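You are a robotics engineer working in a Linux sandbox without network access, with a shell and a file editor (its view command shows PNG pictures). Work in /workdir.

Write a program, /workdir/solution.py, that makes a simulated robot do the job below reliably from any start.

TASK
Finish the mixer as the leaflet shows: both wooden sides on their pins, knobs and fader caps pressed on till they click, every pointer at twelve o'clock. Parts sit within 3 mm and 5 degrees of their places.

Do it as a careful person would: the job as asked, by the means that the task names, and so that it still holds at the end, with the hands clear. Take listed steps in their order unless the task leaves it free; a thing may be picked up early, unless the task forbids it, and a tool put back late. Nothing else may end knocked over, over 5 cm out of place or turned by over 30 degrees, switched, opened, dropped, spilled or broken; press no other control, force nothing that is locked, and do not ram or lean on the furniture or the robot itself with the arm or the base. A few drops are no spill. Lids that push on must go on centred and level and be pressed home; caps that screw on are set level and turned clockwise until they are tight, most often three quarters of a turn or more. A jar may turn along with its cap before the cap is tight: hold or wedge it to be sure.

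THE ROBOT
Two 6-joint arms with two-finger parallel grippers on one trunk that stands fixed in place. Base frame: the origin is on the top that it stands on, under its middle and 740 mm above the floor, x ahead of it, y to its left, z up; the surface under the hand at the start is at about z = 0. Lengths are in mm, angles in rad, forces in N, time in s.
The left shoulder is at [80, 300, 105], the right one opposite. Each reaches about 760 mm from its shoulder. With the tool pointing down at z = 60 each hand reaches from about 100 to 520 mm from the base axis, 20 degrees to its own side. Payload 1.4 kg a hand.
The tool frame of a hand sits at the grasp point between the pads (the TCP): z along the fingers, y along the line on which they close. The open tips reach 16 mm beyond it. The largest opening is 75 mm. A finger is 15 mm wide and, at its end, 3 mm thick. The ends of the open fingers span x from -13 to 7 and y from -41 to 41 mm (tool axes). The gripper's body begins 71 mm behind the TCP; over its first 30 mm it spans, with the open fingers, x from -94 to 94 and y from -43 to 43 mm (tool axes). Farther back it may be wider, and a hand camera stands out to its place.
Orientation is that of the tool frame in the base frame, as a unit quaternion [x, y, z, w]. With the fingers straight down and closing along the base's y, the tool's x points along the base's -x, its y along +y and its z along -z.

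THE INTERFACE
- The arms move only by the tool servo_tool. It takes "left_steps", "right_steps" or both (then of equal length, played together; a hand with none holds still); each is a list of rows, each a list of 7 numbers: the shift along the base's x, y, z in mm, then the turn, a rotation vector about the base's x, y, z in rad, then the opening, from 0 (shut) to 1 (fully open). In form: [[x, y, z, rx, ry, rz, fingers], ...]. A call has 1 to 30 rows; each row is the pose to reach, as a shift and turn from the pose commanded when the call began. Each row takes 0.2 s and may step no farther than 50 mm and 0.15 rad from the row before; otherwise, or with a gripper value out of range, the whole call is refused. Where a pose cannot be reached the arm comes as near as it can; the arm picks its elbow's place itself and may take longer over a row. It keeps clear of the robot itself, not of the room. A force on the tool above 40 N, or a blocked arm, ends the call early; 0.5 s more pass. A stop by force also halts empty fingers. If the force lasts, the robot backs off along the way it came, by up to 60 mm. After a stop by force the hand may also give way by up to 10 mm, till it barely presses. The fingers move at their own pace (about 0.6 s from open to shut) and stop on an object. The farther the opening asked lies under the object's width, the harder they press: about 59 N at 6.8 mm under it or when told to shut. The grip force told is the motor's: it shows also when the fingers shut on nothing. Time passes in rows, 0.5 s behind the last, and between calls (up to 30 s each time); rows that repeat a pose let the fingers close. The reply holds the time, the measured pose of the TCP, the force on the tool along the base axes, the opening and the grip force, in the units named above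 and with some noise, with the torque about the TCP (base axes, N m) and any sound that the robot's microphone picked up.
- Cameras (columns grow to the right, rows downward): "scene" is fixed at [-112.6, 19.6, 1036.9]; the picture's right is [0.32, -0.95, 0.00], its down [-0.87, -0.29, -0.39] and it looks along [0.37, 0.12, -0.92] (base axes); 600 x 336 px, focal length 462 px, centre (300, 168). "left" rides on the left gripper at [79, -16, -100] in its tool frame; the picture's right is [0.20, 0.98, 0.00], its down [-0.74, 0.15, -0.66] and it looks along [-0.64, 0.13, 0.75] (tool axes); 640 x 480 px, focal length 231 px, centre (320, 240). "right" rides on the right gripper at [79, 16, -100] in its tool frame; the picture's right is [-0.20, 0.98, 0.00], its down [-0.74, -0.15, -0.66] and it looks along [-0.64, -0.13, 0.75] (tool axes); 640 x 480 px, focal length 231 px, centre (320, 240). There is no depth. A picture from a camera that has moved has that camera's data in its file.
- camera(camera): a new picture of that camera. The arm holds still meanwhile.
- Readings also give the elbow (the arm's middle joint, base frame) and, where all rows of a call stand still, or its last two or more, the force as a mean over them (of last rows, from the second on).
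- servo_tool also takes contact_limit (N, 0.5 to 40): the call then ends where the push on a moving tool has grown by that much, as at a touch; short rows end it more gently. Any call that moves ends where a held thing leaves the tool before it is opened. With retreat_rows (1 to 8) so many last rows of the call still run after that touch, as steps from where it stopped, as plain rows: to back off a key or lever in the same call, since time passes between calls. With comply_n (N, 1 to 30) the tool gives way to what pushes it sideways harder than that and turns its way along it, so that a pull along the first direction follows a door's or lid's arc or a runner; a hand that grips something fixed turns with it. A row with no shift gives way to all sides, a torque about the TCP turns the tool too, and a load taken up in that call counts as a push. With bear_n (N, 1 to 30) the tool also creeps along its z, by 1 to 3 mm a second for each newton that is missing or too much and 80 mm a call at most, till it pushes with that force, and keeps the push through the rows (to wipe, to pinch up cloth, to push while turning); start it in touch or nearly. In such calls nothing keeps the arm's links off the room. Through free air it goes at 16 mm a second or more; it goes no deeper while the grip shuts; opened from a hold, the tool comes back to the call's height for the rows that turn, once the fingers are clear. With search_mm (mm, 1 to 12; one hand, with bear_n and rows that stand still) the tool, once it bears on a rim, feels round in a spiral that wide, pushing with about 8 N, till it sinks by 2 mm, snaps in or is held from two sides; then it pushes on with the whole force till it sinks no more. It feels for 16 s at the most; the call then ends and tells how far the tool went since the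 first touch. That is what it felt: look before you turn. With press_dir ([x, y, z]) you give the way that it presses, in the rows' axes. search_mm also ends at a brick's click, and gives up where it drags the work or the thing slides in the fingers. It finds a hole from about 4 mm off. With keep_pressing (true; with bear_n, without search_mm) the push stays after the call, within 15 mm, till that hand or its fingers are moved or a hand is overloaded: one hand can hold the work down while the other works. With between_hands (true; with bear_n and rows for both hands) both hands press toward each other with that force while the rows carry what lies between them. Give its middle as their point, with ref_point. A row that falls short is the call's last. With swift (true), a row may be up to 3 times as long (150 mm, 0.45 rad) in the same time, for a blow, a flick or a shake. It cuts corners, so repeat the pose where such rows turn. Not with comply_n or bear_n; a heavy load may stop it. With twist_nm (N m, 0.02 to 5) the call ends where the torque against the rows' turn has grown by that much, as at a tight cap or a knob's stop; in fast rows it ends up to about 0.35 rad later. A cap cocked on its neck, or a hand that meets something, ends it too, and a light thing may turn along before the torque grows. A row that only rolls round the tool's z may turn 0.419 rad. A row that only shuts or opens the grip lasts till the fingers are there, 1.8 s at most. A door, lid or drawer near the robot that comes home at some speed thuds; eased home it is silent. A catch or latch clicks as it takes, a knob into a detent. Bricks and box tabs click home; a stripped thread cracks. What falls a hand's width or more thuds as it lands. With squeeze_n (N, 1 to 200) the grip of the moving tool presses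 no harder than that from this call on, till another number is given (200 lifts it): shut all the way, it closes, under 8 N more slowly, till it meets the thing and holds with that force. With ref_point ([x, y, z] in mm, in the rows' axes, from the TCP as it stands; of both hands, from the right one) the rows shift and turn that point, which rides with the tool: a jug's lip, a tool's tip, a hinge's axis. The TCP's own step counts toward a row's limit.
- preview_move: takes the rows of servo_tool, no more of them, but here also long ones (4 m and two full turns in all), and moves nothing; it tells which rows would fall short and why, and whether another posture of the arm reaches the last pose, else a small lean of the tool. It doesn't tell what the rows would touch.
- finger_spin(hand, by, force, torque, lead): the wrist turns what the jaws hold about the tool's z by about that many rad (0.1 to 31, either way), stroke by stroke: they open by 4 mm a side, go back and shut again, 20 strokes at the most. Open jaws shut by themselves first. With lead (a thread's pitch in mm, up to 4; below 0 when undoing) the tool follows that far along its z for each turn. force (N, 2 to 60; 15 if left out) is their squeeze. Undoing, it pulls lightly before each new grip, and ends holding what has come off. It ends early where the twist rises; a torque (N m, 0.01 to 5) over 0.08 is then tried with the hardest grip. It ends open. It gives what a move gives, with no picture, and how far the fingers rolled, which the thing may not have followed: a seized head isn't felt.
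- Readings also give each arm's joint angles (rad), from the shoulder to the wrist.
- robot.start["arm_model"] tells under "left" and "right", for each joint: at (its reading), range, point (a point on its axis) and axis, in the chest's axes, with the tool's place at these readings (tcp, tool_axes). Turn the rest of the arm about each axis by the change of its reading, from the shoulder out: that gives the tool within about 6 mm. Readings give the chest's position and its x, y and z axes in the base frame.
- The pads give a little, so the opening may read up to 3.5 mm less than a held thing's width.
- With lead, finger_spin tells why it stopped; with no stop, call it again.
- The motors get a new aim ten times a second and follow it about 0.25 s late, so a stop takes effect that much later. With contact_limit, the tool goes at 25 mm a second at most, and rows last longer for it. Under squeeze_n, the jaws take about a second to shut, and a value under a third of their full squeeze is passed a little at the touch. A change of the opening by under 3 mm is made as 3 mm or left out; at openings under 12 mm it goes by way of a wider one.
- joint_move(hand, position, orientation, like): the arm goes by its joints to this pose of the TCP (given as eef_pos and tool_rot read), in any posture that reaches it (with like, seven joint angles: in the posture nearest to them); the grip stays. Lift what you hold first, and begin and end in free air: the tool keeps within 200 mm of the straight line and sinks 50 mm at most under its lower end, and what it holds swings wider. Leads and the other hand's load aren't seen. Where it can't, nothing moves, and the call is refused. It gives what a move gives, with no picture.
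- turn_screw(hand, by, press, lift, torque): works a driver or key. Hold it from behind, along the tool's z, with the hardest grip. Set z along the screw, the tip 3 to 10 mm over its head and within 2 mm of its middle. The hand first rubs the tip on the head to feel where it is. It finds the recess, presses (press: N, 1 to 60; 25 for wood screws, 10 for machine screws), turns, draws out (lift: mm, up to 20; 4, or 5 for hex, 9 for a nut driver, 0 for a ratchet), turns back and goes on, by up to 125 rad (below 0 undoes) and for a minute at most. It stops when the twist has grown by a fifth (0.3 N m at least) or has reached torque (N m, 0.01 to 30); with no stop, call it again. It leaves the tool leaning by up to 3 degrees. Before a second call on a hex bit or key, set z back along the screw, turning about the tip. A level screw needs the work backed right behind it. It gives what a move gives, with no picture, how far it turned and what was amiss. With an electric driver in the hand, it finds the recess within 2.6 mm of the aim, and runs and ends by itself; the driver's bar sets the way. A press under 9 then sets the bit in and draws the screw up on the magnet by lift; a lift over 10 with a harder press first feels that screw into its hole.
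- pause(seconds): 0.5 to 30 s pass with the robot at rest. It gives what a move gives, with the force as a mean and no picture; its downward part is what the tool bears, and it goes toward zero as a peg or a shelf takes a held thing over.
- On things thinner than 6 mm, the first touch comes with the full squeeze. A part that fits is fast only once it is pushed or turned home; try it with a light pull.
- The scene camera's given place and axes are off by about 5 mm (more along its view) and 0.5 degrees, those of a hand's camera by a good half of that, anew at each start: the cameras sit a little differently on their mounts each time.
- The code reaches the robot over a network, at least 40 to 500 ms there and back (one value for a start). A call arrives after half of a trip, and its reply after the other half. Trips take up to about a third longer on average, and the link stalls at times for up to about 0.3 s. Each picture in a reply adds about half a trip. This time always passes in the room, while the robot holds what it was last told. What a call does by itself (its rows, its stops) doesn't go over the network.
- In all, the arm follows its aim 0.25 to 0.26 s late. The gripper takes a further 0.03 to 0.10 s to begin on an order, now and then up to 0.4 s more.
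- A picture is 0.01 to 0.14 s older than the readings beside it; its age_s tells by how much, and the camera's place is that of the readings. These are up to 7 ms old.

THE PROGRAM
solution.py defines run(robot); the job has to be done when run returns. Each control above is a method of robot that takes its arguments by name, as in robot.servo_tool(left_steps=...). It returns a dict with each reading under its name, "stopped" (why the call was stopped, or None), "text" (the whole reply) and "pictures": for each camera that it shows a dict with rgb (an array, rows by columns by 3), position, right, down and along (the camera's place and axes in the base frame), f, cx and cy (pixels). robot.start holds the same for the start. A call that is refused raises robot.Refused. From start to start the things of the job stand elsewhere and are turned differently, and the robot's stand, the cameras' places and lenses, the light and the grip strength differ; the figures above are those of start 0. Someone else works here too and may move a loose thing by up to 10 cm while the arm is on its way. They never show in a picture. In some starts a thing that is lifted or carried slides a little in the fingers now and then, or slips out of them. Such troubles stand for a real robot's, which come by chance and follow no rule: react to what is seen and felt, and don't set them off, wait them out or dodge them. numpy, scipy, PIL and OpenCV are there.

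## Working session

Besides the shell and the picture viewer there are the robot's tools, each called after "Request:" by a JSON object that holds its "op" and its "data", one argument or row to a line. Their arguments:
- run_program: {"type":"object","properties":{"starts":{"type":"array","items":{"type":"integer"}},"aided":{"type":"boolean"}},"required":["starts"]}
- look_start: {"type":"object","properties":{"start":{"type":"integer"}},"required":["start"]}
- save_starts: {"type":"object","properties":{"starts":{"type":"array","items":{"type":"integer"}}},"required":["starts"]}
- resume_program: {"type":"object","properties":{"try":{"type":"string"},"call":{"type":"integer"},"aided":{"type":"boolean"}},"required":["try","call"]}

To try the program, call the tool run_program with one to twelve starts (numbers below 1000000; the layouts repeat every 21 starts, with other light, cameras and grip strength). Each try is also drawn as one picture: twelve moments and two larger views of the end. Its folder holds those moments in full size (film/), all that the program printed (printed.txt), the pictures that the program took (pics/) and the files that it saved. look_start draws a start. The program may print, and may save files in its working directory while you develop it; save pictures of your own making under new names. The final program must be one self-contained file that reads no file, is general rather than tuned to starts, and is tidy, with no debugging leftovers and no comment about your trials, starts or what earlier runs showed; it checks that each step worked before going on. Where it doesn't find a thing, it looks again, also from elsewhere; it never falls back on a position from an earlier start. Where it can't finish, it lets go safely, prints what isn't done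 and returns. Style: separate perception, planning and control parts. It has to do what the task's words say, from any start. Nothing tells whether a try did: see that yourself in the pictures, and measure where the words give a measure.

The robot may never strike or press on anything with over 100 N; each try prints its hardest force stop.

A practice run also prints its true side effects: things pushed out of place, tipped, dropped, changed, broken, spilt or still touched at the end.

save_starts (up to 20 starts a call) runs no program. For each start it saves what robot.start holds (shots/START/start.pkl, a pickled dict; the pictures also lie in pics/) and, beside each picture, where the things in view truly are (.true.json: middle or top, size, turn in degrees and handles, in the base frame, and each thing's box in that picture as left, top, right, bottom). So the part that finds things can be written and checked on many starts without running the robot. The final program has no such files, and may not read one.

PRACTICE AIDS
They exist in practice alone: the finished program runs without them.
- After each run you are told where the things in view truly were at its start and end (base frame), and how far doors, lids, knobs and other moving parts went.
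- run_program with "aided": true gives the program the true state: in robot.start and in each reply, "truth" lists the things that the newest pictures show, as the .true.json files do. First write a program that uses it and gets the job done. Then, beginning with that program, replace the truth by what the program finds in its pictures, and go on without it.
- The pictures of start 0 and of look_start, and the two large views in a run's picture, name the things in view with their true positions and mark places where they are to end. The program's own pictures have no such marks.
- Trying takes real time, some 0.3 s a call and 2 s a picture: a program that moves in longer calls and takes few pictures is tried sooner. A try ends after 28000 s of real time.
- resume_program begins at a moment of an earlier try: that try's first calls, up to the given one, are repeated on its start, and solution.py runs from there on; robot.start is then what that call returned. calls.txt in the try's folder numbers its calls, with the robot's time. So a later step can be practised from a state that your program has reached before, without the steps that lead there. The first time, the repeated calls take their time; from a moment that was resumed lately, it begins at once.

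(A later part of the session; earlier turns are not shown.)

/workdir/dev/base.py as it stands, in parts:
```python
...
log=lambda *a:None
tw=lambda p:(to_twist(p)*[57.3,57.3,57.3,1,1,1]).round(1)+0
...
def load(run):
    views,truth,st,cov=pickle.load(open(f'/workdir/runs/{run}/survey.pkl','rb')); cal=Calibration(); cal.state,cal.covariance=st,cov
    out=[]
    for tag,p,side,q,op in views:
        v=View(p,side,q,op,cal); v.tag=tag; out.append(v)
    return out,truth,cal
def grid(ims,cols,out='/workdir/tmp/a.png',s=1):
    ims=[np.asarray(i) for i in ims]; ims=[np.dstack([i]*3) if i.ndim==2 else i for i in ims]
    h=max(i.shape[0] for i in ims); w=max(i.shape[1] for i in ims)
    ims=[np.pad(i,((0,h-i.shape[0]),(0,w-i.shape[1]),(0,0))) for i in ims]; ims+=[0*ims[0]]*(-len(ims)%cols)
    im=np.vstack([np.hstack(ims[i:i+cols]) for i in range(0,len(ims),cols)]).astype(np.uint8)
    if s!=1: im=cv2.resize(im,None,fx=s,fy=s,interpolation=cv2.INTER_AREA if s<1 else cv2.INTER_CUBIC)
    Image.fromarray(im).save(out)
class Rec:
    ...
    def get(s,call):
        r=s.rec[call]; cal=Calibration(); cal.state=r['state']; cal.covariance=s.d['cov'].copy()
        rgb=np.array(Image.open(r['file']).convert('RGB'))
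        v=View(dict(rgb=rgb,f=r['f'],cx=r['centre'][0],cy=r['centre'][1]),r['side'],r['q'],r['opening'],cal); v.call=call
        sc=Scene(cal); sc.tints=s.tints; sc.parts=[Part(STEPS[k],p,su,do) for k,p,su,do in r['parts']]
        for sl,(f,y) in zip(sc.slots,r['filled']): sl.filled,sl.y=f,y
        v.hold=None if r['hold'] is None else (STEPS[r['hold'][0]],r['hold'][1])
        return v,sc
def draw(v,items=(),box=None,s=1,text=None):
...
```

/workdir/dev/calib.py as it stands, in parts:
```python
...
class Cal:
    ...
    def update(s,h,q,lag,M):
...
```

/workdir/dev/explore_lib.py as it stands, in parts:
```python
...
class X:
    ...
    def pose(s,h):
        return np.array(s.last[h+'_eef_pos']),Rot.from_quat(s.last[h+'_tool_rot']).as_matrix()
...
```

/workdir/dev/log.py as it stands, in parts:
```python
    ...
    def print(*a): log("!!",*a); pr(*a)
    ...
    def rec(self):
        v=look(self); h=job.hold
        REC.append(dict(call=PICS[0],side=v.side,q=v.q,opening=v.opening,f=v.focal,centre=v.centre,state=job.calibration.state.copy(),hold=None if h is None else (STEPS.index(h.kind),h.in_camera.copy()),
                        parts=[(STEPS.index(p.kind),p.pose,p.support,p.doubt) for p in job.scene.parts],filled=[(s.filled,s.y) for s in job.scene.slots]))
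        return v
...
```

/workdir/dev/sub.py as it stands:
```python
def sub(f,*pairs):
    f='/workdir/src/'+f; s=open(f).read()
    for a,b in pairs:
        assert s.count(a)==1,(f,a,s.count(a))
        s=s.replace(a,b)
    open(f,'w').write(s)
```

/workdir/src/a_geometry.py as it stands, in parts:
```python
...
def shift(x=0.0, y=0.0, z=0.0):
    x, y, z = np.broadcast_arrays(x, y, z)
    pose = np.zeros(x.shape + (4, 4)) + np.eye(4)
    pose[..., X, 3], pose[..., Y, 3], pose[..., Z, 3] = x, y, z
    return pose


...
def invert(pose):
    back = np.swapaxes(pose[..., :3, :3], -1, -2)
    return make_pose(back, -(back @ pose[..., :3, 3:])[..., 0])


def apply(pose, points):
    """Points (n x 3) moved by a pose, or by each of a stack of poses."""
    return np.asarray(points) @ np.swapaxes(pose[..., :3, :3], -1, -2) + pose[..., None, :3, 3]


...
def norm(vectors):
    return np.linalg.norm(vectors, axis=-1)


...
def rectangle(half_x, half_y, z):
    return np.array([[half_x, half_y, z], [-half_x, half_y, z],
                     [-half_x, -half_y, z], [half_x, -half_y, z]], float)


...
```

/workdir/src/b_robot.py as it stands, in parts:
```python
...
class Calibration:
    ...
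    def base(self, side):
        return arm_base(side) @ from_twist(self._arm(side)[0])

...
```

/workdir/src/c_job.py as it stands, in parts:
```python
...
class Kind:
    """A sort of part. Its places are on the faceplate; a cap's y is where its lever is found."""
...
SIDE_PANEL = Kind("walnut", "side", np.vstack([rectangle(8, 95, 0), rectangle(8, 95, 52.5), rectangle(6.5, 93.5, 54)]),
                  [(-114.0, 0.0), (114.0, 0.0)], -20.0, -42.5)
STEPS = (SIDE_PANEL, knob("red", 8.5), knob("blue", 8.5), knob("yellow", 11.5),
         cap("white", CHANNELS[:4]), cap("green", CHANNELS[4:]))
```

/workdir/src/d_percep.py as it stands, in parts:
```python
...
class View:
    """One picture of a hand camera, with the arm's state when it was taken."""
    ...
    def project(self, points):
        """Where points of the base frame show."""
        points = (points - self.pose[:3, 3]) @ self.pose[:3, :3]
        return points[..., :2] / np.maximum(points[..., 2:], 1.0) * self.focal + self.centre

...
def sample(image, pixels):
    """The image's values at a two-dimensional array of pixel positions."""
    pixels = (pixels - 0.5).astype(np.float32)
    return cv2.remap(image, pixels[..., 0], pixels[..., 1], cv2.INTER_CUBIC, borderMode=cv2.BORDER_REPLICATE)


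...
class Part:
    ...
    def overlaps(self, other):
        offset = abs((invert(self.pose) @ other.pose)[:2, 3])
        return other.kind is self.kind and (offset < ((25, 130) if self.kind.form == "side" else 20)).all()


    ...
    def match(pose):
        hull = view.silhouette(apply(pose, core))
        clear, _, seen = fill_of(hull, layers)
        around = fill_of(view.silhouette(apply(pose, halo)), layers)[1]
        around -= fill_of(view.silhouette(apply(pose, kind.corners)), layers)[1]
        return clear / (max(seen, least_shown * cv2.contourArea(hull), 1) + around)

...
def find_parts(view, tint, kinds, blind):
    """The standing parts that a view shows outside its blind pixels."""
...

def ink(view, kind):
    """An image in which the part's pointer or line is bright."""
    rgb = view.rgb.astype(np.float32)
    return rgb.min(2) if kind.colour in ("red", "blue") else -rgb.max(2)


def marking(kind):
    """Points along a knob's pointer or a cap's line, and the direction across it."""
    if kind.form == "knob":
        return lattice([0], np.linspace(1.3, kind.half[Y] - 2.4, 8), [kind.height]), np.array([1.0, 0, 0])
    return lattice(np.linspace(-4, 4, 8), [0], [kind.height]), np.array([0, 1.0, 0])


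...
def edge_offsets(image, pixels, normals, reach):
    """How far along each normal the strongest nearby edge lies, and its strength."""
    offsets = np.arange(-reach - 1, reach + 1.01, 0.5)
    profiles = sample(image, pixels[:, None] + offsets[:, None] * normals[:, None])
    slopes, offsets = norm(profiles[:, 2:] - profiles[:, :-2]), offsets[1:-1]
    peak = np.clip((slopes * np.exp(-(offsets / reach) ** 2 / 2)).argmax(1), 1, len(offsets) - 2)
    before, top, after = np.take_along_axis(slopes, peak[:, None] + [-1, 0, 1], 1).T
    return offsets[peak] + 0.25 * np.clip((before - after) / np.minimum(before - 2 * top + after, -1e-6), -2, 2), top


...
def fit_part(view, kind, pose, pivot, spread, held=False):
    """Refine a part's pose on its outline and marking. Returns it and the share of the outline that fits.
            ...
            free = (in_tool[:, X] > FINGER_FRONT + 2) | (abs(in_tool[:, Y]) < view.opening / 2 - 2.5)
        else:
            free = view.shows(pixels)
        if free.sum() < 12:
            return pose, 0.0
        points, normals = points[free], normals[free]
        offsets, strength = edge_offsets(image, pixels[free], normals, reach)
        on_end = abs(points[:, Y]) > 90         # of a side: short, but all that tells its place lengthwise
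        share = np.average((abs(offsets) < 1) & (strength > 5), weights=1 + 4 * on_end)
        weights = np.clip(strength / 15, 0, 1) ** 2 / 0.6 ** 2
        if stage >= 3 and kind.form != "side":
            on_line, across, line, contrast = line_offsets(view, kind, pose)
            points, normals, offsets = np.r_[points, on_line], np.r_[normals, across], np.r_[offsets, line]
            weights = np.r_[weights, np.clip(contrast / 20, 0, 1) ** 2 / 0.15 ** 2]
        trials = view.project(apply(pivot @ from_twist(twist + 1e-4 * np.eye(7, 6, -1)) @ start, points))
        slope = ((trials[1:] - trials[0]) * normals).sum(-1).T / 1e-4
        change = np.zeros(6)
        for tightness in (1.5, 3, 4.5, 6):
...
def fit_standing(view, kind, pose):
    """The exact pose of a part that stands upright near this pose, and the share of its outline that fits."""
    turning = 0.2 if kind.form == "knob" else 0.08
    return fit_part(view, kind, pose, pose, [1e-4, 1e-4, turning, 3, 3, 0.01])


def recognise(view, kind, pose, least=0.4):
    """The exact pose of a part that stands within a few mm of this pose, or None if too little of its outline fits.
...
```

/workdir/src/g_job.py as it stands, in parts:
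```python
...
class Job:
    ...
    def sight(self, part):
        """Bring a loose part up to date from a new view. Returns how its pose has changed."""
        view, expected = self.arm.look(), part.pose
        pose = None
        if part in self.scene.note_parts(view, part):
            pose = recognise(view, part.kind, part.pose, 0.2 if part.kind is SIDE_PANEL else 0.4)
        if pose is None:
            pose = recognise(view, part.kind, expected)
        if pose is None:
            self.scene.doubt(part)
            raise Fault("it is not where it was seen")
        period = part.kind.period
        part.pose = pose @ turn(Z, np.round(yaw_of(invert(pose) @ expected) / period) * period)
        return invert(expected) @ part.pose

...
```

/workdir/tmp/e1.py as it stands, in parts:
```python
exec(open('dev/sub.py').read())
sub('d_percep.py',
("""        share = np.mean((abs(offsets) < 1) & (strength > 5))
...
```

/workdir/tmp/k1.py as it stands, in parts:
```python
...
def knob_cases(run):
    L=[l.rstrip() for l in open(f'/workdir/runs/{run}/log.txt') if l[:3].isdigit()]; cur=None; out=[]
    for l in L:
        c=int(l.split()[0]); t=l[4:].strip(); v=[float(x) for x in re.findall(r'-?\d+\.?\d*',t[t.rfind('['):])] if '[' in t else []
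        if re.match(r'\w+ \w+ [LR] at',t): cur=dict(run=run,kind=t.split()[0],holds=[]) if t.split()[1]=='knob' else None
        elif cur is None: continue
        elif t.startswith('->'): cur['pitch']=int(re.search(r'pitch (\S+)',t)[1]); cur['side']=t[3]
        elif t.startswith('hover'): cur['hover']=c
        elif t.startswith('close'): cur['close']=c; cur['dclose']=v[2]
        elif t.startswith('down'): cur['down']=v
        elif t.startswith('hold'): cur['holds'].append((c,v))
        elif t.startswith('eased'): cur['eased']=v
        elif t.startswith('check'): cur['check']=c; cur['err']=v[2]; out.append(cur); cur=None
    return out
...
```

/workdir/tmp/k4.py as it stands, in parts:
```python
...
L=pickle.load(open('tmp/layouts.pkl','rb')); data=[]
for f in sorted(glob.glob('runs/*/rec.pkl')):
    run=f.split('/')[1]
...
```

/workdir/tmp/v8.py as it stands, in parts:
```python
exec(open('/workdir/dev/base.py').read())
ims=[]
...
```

View /workdir/tmp/a.png

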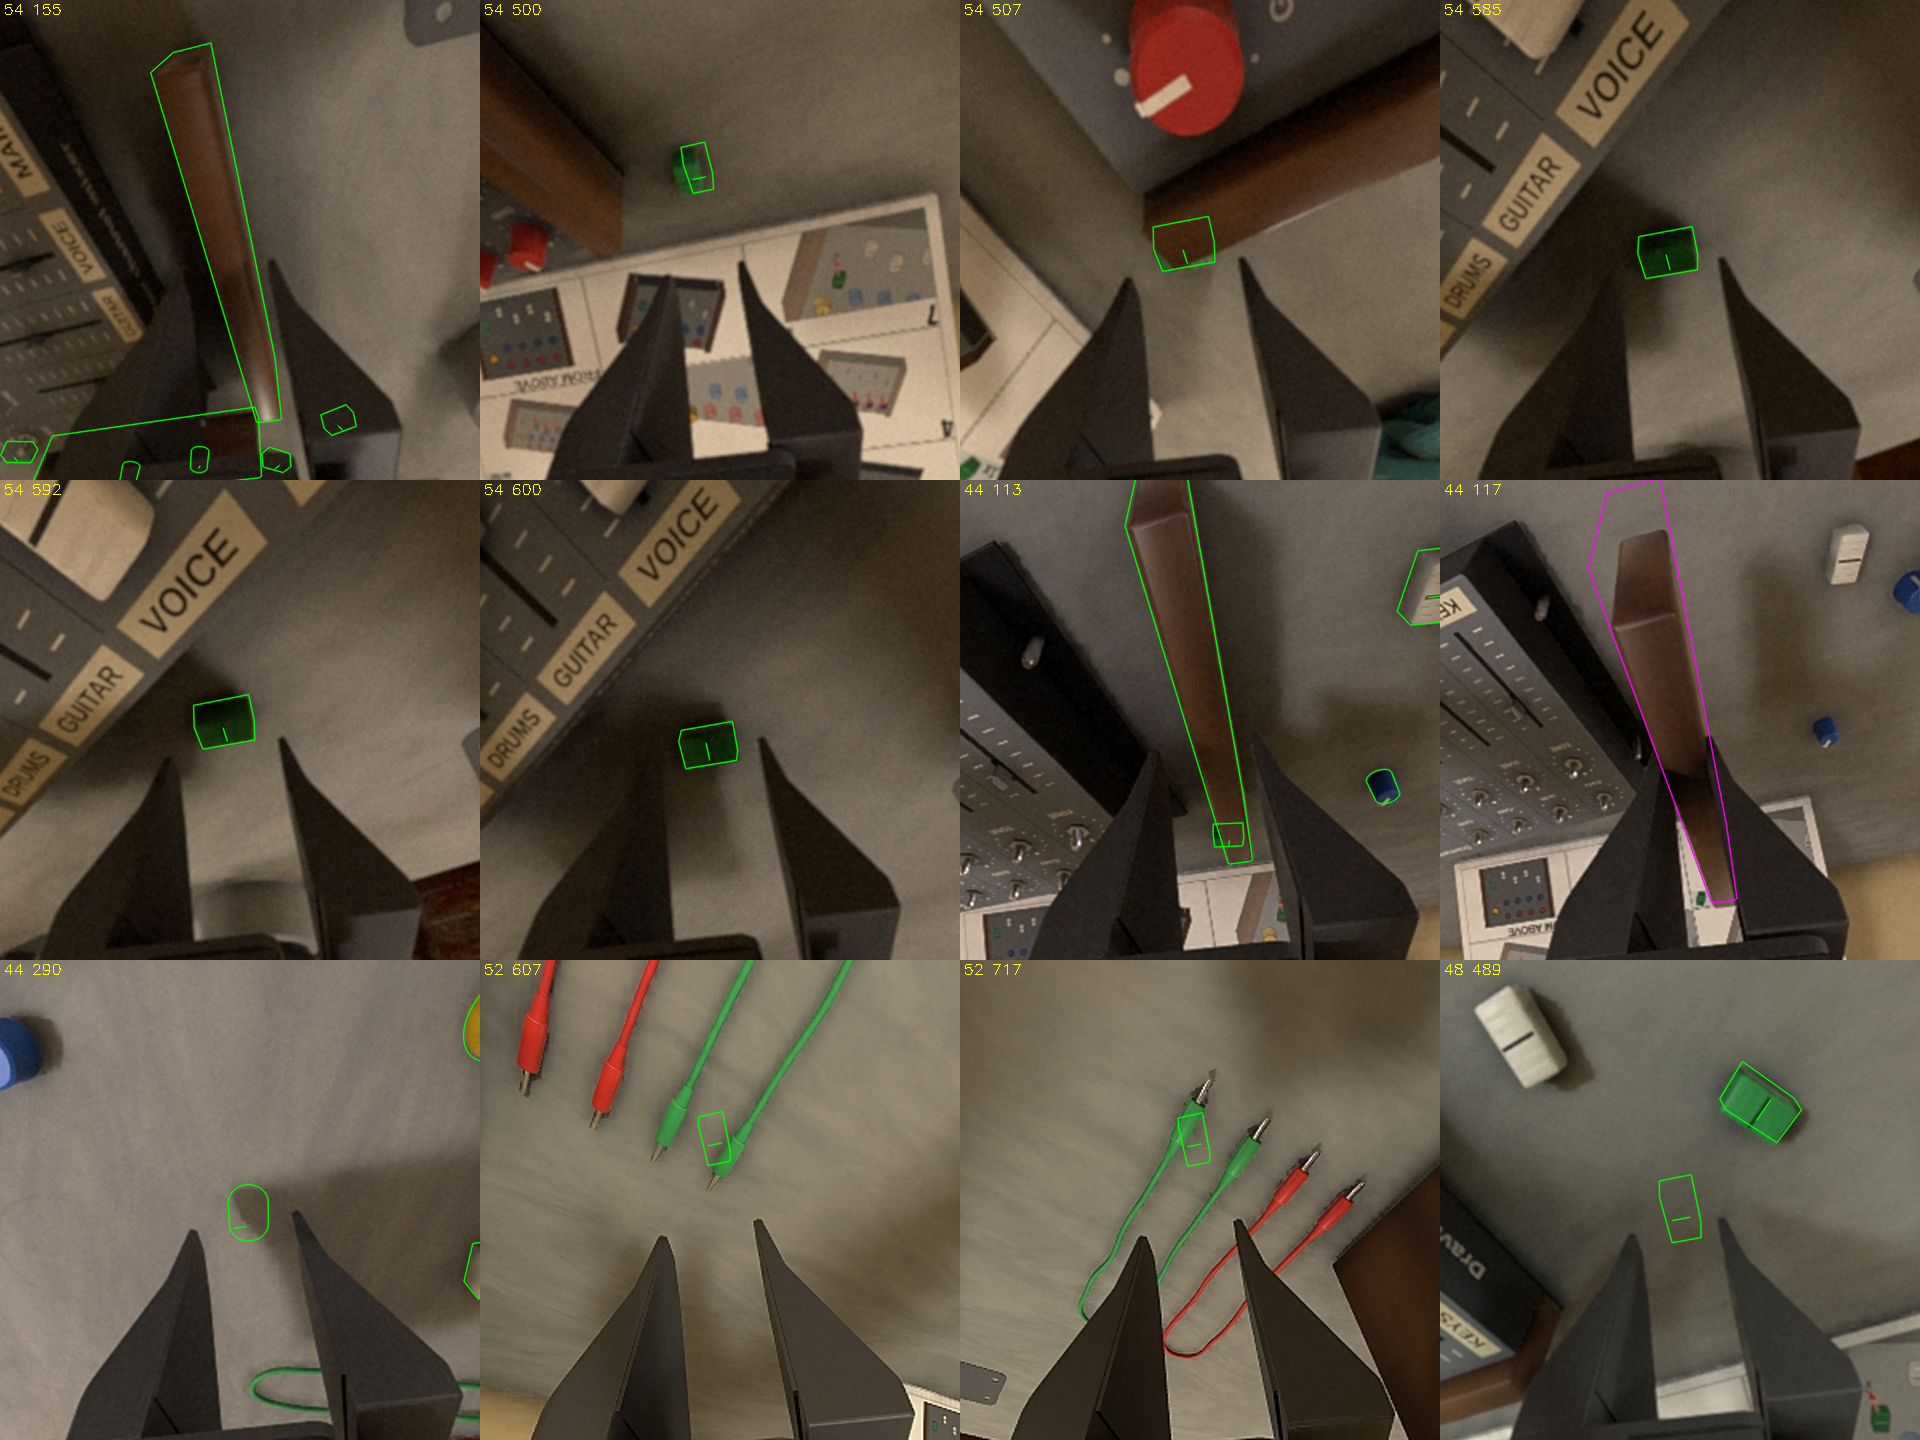

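```bash
cd /workdir && cat > tmp/d1.py <<'EOF'
# all sightings: (run, call, kind index, expected pose, accepted)
exec(open('/workdir/dev/base.py').read())
import re; out=[]
for f in sorted(glob.glob('runs/*/rec.pkl')):
    run=f.split('/')[1]
    if not ('019'<=run[:3]<='024' or run[:3]>'026'): continue
    R=Rec(run); cur=None
    for l in open(f'runs/{run}/log.txt'):
        if m:=re.match(r'(\d+) (\w+ \w+) [LR] at \[\s*(\S+)\s+(\S+?)\s*\]',l): cur=[[k.name for k in STEPS].index(m[2]),np.array([float(m[3]),float(m[4])])]
        if m:=re.match(r'(\d+)\s+-> [LR] at \[\s*(\S+)\s+(\S+?)\s*\]',l): cur[1]=np.array([float(m[2]),float(m[3])])
        if cur and (' hover' in l or ' close' in l or 'not where' in l):
            c=int(l.split()[0]); ps=[p for k,p,_,_ in R.rec[c]['parts'] if k==cur[0]] if c in R.rec else []
            if ps: out.append((run,c,cur[0],min(ps,key=lambda p:norm(p[:2,3]-cur[1])),'not where' not in l,l.split()[1]))
pickle.dump(out,open('tmp/sights.pkl','wb')); print(len(out),[(o[0],o[1],o[2]) for o in out if not o[4]])
EOF
python3 tmp/d1.py; sed -n '/^28[3-9]/,/^292/p;/^35[0-9] /p' runs/024_start44/log.txt | cut -c1-120 | head -30
python3 - <<'EOF'
exec(open('/workdir/dev/base.py').read())
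R=Rec('024_start44')
for c in sorted(R.rec):
    if c in (286,290,294) or 353<c<363: print(c,[(p[:2,3].round().tolist(),round(s,1),round(d)) for k,p,s,d in R.rec[c]['parts'] if k==2])
R=Rec('024_start52'); last=None
for c in sorted(R.rec):
    t=[(p[:2,3].round().tolist(),round(float(s),1)) for k,p,s,d in R.rec[c]['parts'] if k==5 and norm(p[:2,3]-[445,65])<120]
    if t!=last: print(c,t)
    last=t
EOF
```

```text
878 [('019_start1', 210, 1), ('019_start1', 584, 1), ('019_start1', 591, 1), ('019_start1', 593, 1), ('019_start1', 657, 1), ('019_start1', 668, 1), ('019_start1', 678, 1), ('019_start1', 682, 1), ('019_start1', 765, 1), ('019_start1', 776, 1), ('019_start9', 395, 4), ('020_start58', 116, 0), ('020_start58', 120, 0), ('020_start58', 172, 0), ('020_start58', 189, 0), ('020_start58', 191, 0), ('020_start58', 195, 0), ('020_start58', 197, 0), ('020_start58', 313, 0), ('020_start58', 317, 0), ('020_start58', 326, 0), ('020_start58', 328, 0), ('020_start58', 333, 0), ('020_start58', 506, 2), ('020_start58', 519, 2), ('020_start58', 532, 2), ('023_start43', 140, 0), ('023_start58', 257, 1), ('024_start44', 290, 2), ('024_start45', 358, 4), ('024_start48', 489, 4), ('024_start50', 440, 4), ('024_start52', 607, 5), ('024_start52', 717, 5), ('024_start54', 155, 0), ('024_start54', 500, 5), ('024_start54', 507, 5), ('024_start54', 585, 5), ('024_start54', 592, 5), ('024_start54', 600, 5), ('024_start59', 400, 4)]
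283 blue knob R at [ 195. -415.] pitch 0 open 35 cost 0.0 slot -2  688.1
286   recognise [1. 1. 1. 1. 1.]
286   hover [ 0.   0.  -0.5  0.5 -0.9  0. ]
286   -> R at [ 196. -414.] pitch 0 open 35 cost 0.0 slot -2 
290   recognise []
290   recognise []
290 !! blue knob: it is not where it was seen
291 blue knob R at [ 344. -323.] pitch 0 open 35 cost 0.0 slot 38  704.1
293   recognise [0.9 1.  1.  1.  1. ]
293   hover [ 0.   0.  -6.5 -0.7 -0.5  0. ]
293   -> R at [ 344. -323.] pitch 0 open 35 cost 0.0 slot 38 
297   recognise [0.9 1.  1.  0.9 0.9]
297   close 1 [ 0.   0.  -1.5  0.1 -0.5  0. ]
298   down [-0.2 -0.2 -0.2 -1.9  1.8  0.5] h -0.5
299   grip 16.0
301   hold [1.] [ 0.   0.  -0.2 -1.3 -0.1  0. ]
304   face 110 [ 0.   0.   0.  -0.5  0.1  0.2]
304   hold [1.  1.  0.3] [ 0.   0.   0.  -0.1  0.  -0.1]
304   lined up [ 0.1 -0.3  0.  -0.2  1.2  0.1]
305   engage [0. 0.] -7.0 [0. 0.] [-0.2 -2. ]
306   heard snap stopped None
306   press 14 True [-0.1 -0.5  0.1 -0.5  0.2  1.7] [0.2, 1.5, 13.3]
307   eased [-0.2 -0.2  0.1  0.3  0.3  0.5]
310   face 110 [-0.1  0.   0.   0.1 -0.1  0. ]
310   check 0.88 [ 0.   0.   1.4  0.3 -0.5  0. ]
311 blue knob L at [333. 183.] pitch -12 open 35 cost 2.0 slot -42  744.8
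315   recognise [0.9 0.9 1.  1.  0.9]
315   hover [ 0.   0.  -7.6 -1.5  2.4  0. ]
315   -> L at [331. 181.] pitch -12 open 35 cost 0.4 slot -42 
319   recognise []
286 [([434.0, 128.0], 4, 362), ([195.0, -415.0], 4, 251), ([333.0, 183.0], 4, 214), ([344.0, -323.0], 4, 216)]
290 [([434.0, 128.0], 4, 362), ([196.0, -414.0], 4, 265), ([333.0, 183.0], 4, 214), ([344.0, -323.0], 4, 216)]
354 [([111.0, -366.0], 2.0, 178)]
358 [([111.0, -366.0], 2.0, 178)]
360 [([111.0, -366.0], 2.0, 178)]
4 []
108 [([465.0, 59.0], 0.1)]
```

```bash
cd /workdir && cat > tmp/d2.py <<'EOF'
# cache small crops for the knob and cap sightings
exec(open('/workdir/dev/base.py').read())
S=pickle.load(open('tmp/sights.pkl','rb')); Rs={}; out=[]
def crop(v,pt,r=80):
    hm=v.hand_mask; x,y=v.project(pt[None])[0].astype(int); x0,y0=int(np.clip(x-r,0,640-2*r)),int(np.clip(y-r,0,480-2*r))
    v.rgb=v.rgb[y0:y0+2*r,x0:x0+2*r].copy(); v.centre=v.centre-[x0,y0]; v.size=np.array([2*r,2*r]); v.__dict__['hand_mask']=hm[y0:y0+2*r,x0:x0+2*r].copy(); return v.__dict__
for run,c,k,p,ok,what in S:
    if k==0: continue
    R=Rs.setdefault(run,None) or Rec(run); Rs[run]=R; v,sc=R.get(c)
    part=min([q for q in sc.parts if q.kind is STEPS[k]],key=lambda q:norm(q.pose[:2,3]-p[:2,3]))
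    f=[q for q in find_parts(v,sc.tints[v.side],[STEPS[k]],v.hand_mask) if q.overlaps(part)]
    out.append((run,c,k,p,f[0].pose if f else None,ok,what,crop(v,p[:3,3]+[0,0,8])))
pickle.dump(out,open('tmp/crops.pkl','wb'))
EOF
time python3 tmp/d2.py; cat > tmp/d3.py <<'EOF'
exec(open('/workdir/dev/base.py').read())
C=pickle.load(open('tmp/crops.pkl','rb'))
def mk(dd): v=View.__new__(View); v.__dict__.update(dd); return v
ims=[]
for run,c,k,p,col,ok,what,d in C:
    if not ok:
        v=mk(d); x,y=v.project(p[None,:3,3]+[0,0,8])[0]; v.rgb=np.clip(v.rgb*1.5,0,255).astype(np.uint8); ims.append(draw(v,[],(x,y,36),3,f'{run[9:]} {c} {STEPS[k].colour} {col is not None}'))
grid(ims,7)
EOF
python3 tmp/d3.py
```

```text
real	1m8.214s
user	1m8.170s
sys	0m0.851s
```

View /workdir/tmp/a.png

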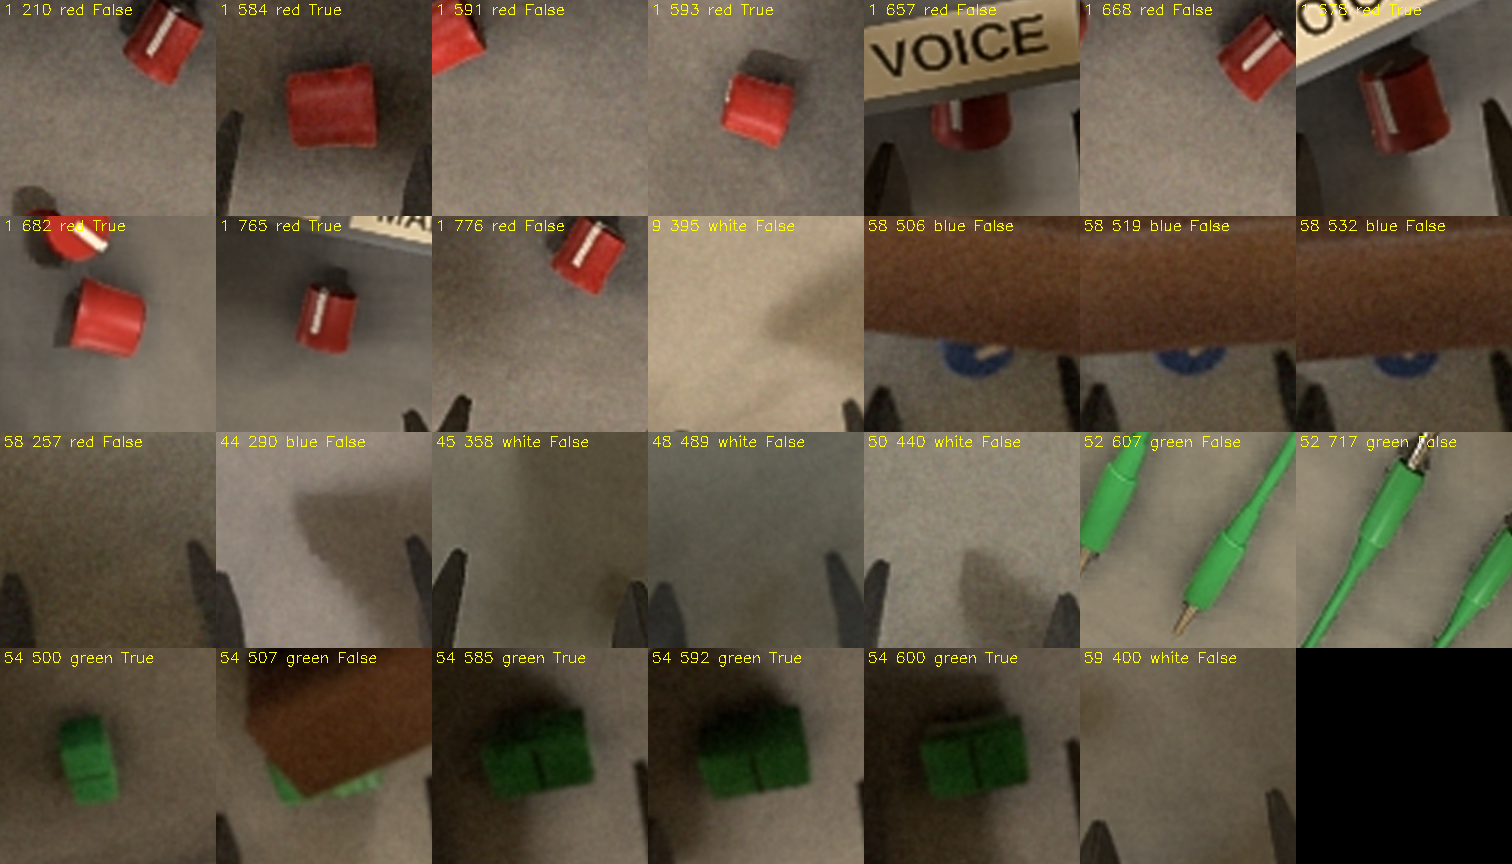

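```bash
cd /workdir && cat > tmp/e2.py <<'EOF'
exec(open('dev/sub.py').read())
sub('d_percep.py',
("""np.linspace(1.3, kind.half[Y] - 2.4, 8), [kind.height])""","""np.linspace(1, kind.half[Y] - 2.4, 8), [kind.height + 0.08])"""),
("""    profiles = sample(image, pixels[:, None] + offsets[:, None] * normals[:, None])
""","""    profiles = sample(image, pixels[:, None] + offsets[:, None] * normals[:, None])
    profiles = ndimage.uniform_filter1d(profiles, SPAN, axis=0)
"""),
("(strength > 5), weights","(strength > FAINT), weights"),("np.clip(strength / 15, 0, 1)","np.clip(strength / FULL, 0, 1)"),
("def ink(view, kind):","SPAN, FAINT, FULL = 1, 5, 15\n\n\ndef ink(view, kind):"))
EOF
python3 tmp/e2.py; cat > tmp/d4.py <<'EOF'
exec(open('/workdir/dev/base.py').read())
C=pickle.load(open('tmp/crops.pkl','rb'))
def mk(dd): v=View.__new__(View); v.__dict__.update(dd); return v
def line(v,kind,pose):
    points,across=marking(kind); offsets=np.linspace(-2.4,2.4,25)
    px=v.project(apply(pose,points[:,None]+offsets[:,None]*across).reshape(len(points),-1,3)); p=sample(ink(v,kind),px).mean(0)
    mid=p[10:15].mean(); fl=max(p[:5].mean(),p[-5:].mean()); return mid-fl,(mid-fl)/(max(abs(mid),abs(fl))+10)
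rng=np.random.default_rng(0)
for SPAN,FAINT,FULL in ((1,5,15),(3,3.5,12),(5,3,10)):
    P=[];N=[]
    for i,(run,c,k,p,col,ok,what,d) in enumerate(C):
        good=ok or (run=='024_start54' and c!=507); v=mk(d); kind=STEPS[k]
        if good and i%2 and run!='024_start54': continue
        q,s=fit_standing(v,kind,p if col is None else col); (P if good else N).append((s,*line(v,kind,q),k,c))
        if good and i%4==0:
            a=rng.uniform(0,6.3); q,s=fit_standing(v,kind,p@shift(30*np.cos(a),30*np.sin(a))); N.append((s,*line(v,kind,q),k,-c))
    P=np.array(P);N=np.array(N); print(SPAN,len(P),len(N)); print(' pos share',np.sort(P[:,0])[:10],'abs',np.sort(P[:,1])[:10],'rel',np.sort(P[:,2])[:10]); print(' neg');print(N[np.argsort(-N[:,0])[:9]].T)
    print(P[np.argsort(P[:,2])[:9]].T)
EOF
time python3 tmp/d4.py
```

```text
1 365 196
 pos share [0.3  0.53 0.53 0.54 0.54 0.54 0.55 0.58 0.58 0.59] abs [-24.09   2.01   8.58   8.99  11.45  11.48  12.19  12.38  13.81  13.84] rel [-0.31  0.03  0.13  0.15  0.17  0.18  0.18  0.2   0.2   0.2 ]
 neg
[[   0.51    0.5     0.42    0.38    0.35    0.35    0.35    0.33    0.32]
 [  28.65    0.28    3.84   17.58   -1.9    -0.92    0.58   -1.47    9.58]
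 [   0.31    0.01    0.04    0.26   -0.02   -0.01    0.01   -0.01    0.22]
 [   1.      1.      1.      1.      4.      4.      1.      4.      2.  ]
 [ 765.    682.   -647.    593.   -570.   -364.    584.   -398.    519.  ]]
[[  0.86   0.54   0.83   0.71   0.69   0.84   0.91   0.59   0.99]
 [-24.09   2.01   8.99  13.84  13.81  15.86  12.19  15.83  24.62]
 [ -0.31   0.03   0.13   0.15   0.17   0.18   0.18   0.2    0.2 ]
 [  4.     1.     5.     5.     5.     5.     5.     5.     1.  ]
 [379.   647.   500.   622.   581.   588.   548.   503.   225.  ]]
3 365 196
 pos share [0.32 0.51 0.53 0.55 0.58 0.62 0.62 0.63 0.65 0.68] abs [-23.58   1.29   8.56   8.98  11.41  11.49  12.25  12.37  13.86  13.87] rel [-0.3   0.02  0.13  0.15  0.17  0.18  0.18  0.19  0.19  0.2 ]
 neg
[[   0.66    0.4     0.38    0.38    0.34    0.33    0.33    0.32    0.31]
 [  20.62   17.79    0.91  -16.11   23.78   -0.88    1.35    9.86   19.03]
 [   0.23    0.26    0.02   -0.29    0.39   -0.02    0.02    0.22    0.28]
 [   1.      1.      1.      4.      2.      5.      4.      2.      1.  ]
 [ 765.    593.    584.   -475.    506.    507.   -359.    519.    682.  ]]
[[  0.88   0.71   0.83   0.81   0.78   0.85   0.95   1.     0.62]
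 [-23.58   1.29   8.98  13.87  13.86  15.87  12.25  23.95  15.81]
 [ -0.3    0.02   0.13   0.15   0.17   0.18   0.18   0.19   0.19]
 [  4.     1.     5.     5.     5.     5.     5.     1.     5.  ]
 [379.   647.   500.   622.   581.   588.   548.   225.   503.  ]]
5 365 196
 pos share [0.34 0.51 0.56 0.56 0.62 0.63 0.66 0.67 0.73 0.74] abs [-23.81   0.57   8.54   8.95  11.36  11.49  12.33  12.37  13.84  13.85] rel [-0.3   0.01  0.13  0.15  0.17  0.18  0.18  0.19  0.19  0.2 ]
 neg
[[   1.      0.63    0.57    0.46    0.44    0.43    0.43    0.41    0.38]
 [  72.36   11.88   -2.06    0.31    0.88    4.71   17.68    0.76   19.03]
 [   0.56    0.14   -0.04    0.01    0.01    0.1     0.26    0.01    0.28]
 [   2.      1.      4.      5.      4.      1.      1.      1.      1.  ]
 [-245.    765.   -497.    507.   -428.    678.    593.    584.    682.  ]]
[[  0.88   0.66   0.83   0.76   0.81   0.85   0.95   1.     0.67]
 [-23.81   0.57   8.95  13.84  13.85  15.89  12.33  23.81  15.76]
 [ -0.3    0.01   0.13   0.15   0.17   0.18   0.18   0.19   0.19]
 [  4.     1.     5.     5.     5.     5.     5.     1.     5.  ]
 [379.   647.   500.   622.   581.   588.   548.   225.   503.  ]]
real	0m17.494s
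user	0m17.618s
sys	0m0.072s
```

```bash
cd /workdir && cat > tmp/d5.py <<'EOF'
exec(open('/workdir/dev/base.py').read())
S=[s for s in pickle.load(open('tmp/sights.pkl','rb')) if s[2]==0 and s[0][:3]>='023' and not(s[0]=='023_start43' and 190<s[1])]
Rs={}; pairs=[]
for a,b in zip(S,S[1:]):
    if a[5]=='hover' and b[5]!='hover' and a[0]==b[0] and b[1]-a[1]<6:
        R=Rs.setdefault(a[0],None) or Rec(a[0]); Rs[a[0]]=R
        h=[c for c in R.rec if b[1]<c<b[1]+6 and R.rec[c]['hold']]
        pairs.append((a[0],b[1],R.get(a[1])[0],R.get(b[1])[0],b[3],R.get(h[0])[0] if h else None))
old=outline
def both(view,kind,pose):
    top=Kind('walnut','side',np.vstack([rectangle(8-INS,95-INS,54-INS)]),[],0,0)
    return tuple(np.r_[a,b] for a,b in zip(old(view,kind,pose),old(view,top,pose)))
def toponly(view,kind,pose): return old(view,Kind('walnut','side',np.vstack([rectangle(8-INS,95-INS,54-INS)]),[],0,0),pose)
for outline,INS,SPAN,FAINT,FULL in ((old,0,1,5,15),(old,0,5,3,10),(both,.5,5,3,10),(toponly,.5,5,3,10),(toponly,.75,3,3.5,12)):
    A=[]
    for run,c,hv,cv,p,iv in pairs:
        a=recognise(hv,SIDE_PANEL,p,0.1); b=recognise(cv,SIDE_PANEL,p,0.1); d=tw(invert(a)@b); r=[c,d[2],d[3],d[4],fit_standing(hv,SIDE_PANEL,a)[1],fit_standing(cv,SIDE_PANEL,b)[1]]
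        if iv: q=iv.pose@iv.hold[1]; r+=[fit_part(iv,SIDE_PANEL,q,q,[0.003,0.003,0.02,1.5,4,0.01],True)[1],fit_standing(cv,SIDE_PANEL,b@shift(25,0))[1]]
        else: r+=[1,0]
        A.append(r)
    A=np.array(A); print(outline.__name__,SPAN,len(A),'mean',A[:,1:4].mean(0),'std',A[:,1:4].std(0),'worst dy',np.sort(abs(A[:,3]))[-4:]); print('   hover',np.sort(A[:,4])[:4],'close',np.sort(A[:,5])[:4],'hand',np.sort(A[:,6])[:5],'neg',np.sort(A[:,7])[-4:])
EOF
time python3 tmp/d5.py
```

```text
outline 1 43 mean [ 0.01 -0.04 -0.2 ] std [0.17 0.64 2.75] worst dy [ 3.9  5.7  5.8 14.8]
   hover [0.22 0.27 0.3  0.35] close [0.18 0.22 0.23 0.23] hand [0.18 0.22 0.24 0.25 0.31] neg [0.28 0.28 0.29 0.3 ]
outline 5 43 mean [ 0.02 -0.05  0.02] std [0.17 0.64 2.93] worst dy [ 1.7  4.6  6.5 16.7]
   hover [0.54 0.62 0.7  0.73] close [0.5  0.54 0.64 0.64] hand [0.31 0.39 0.39 0.42 0.57] neg [0.32 0.33 0.33 0.39]
both 5 43 mean [ 0.04 -0.03  0.59] std [0.19 0.67 1.31] worst dy [2.  2.6 3.  6.7]
   hover [0.58 0.59 0.6  0.61] close [0.41 0.46 0.47 0.55] hand [0.31 0.33 0.34 0.47 0.51] neg [0.22 0.26 0.27 0.3 ]
toponly 5 43 mean [0.07 0.09 0.44] std [0.4  0.95 1.42] worst dy [2.2 2.4 2.7 7.1]
   hover [0.5  0.51 0.53 0.55] close [0.35 0.35 0.4  0.41] hand [0.31 0.31 0.35 0.35 0.37] neg [0.17 0.18 0.24 0.29]
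toponly 3 43 mean [0.02 0.03 0.56] std [0.39 1.02 1.55] worst dy [2.5 3.  4.7 6.7]
   hover [0.44 0.47 0.48 0.5 ] close [0.26 0.31 0.37 0.39] hand [0.24 0.29 0.31 0.32 0.32] neg [0.16 0.17 0.17 0.21]
real	0m57.461s
user	0m57.151s
sys	0m0.184s
```

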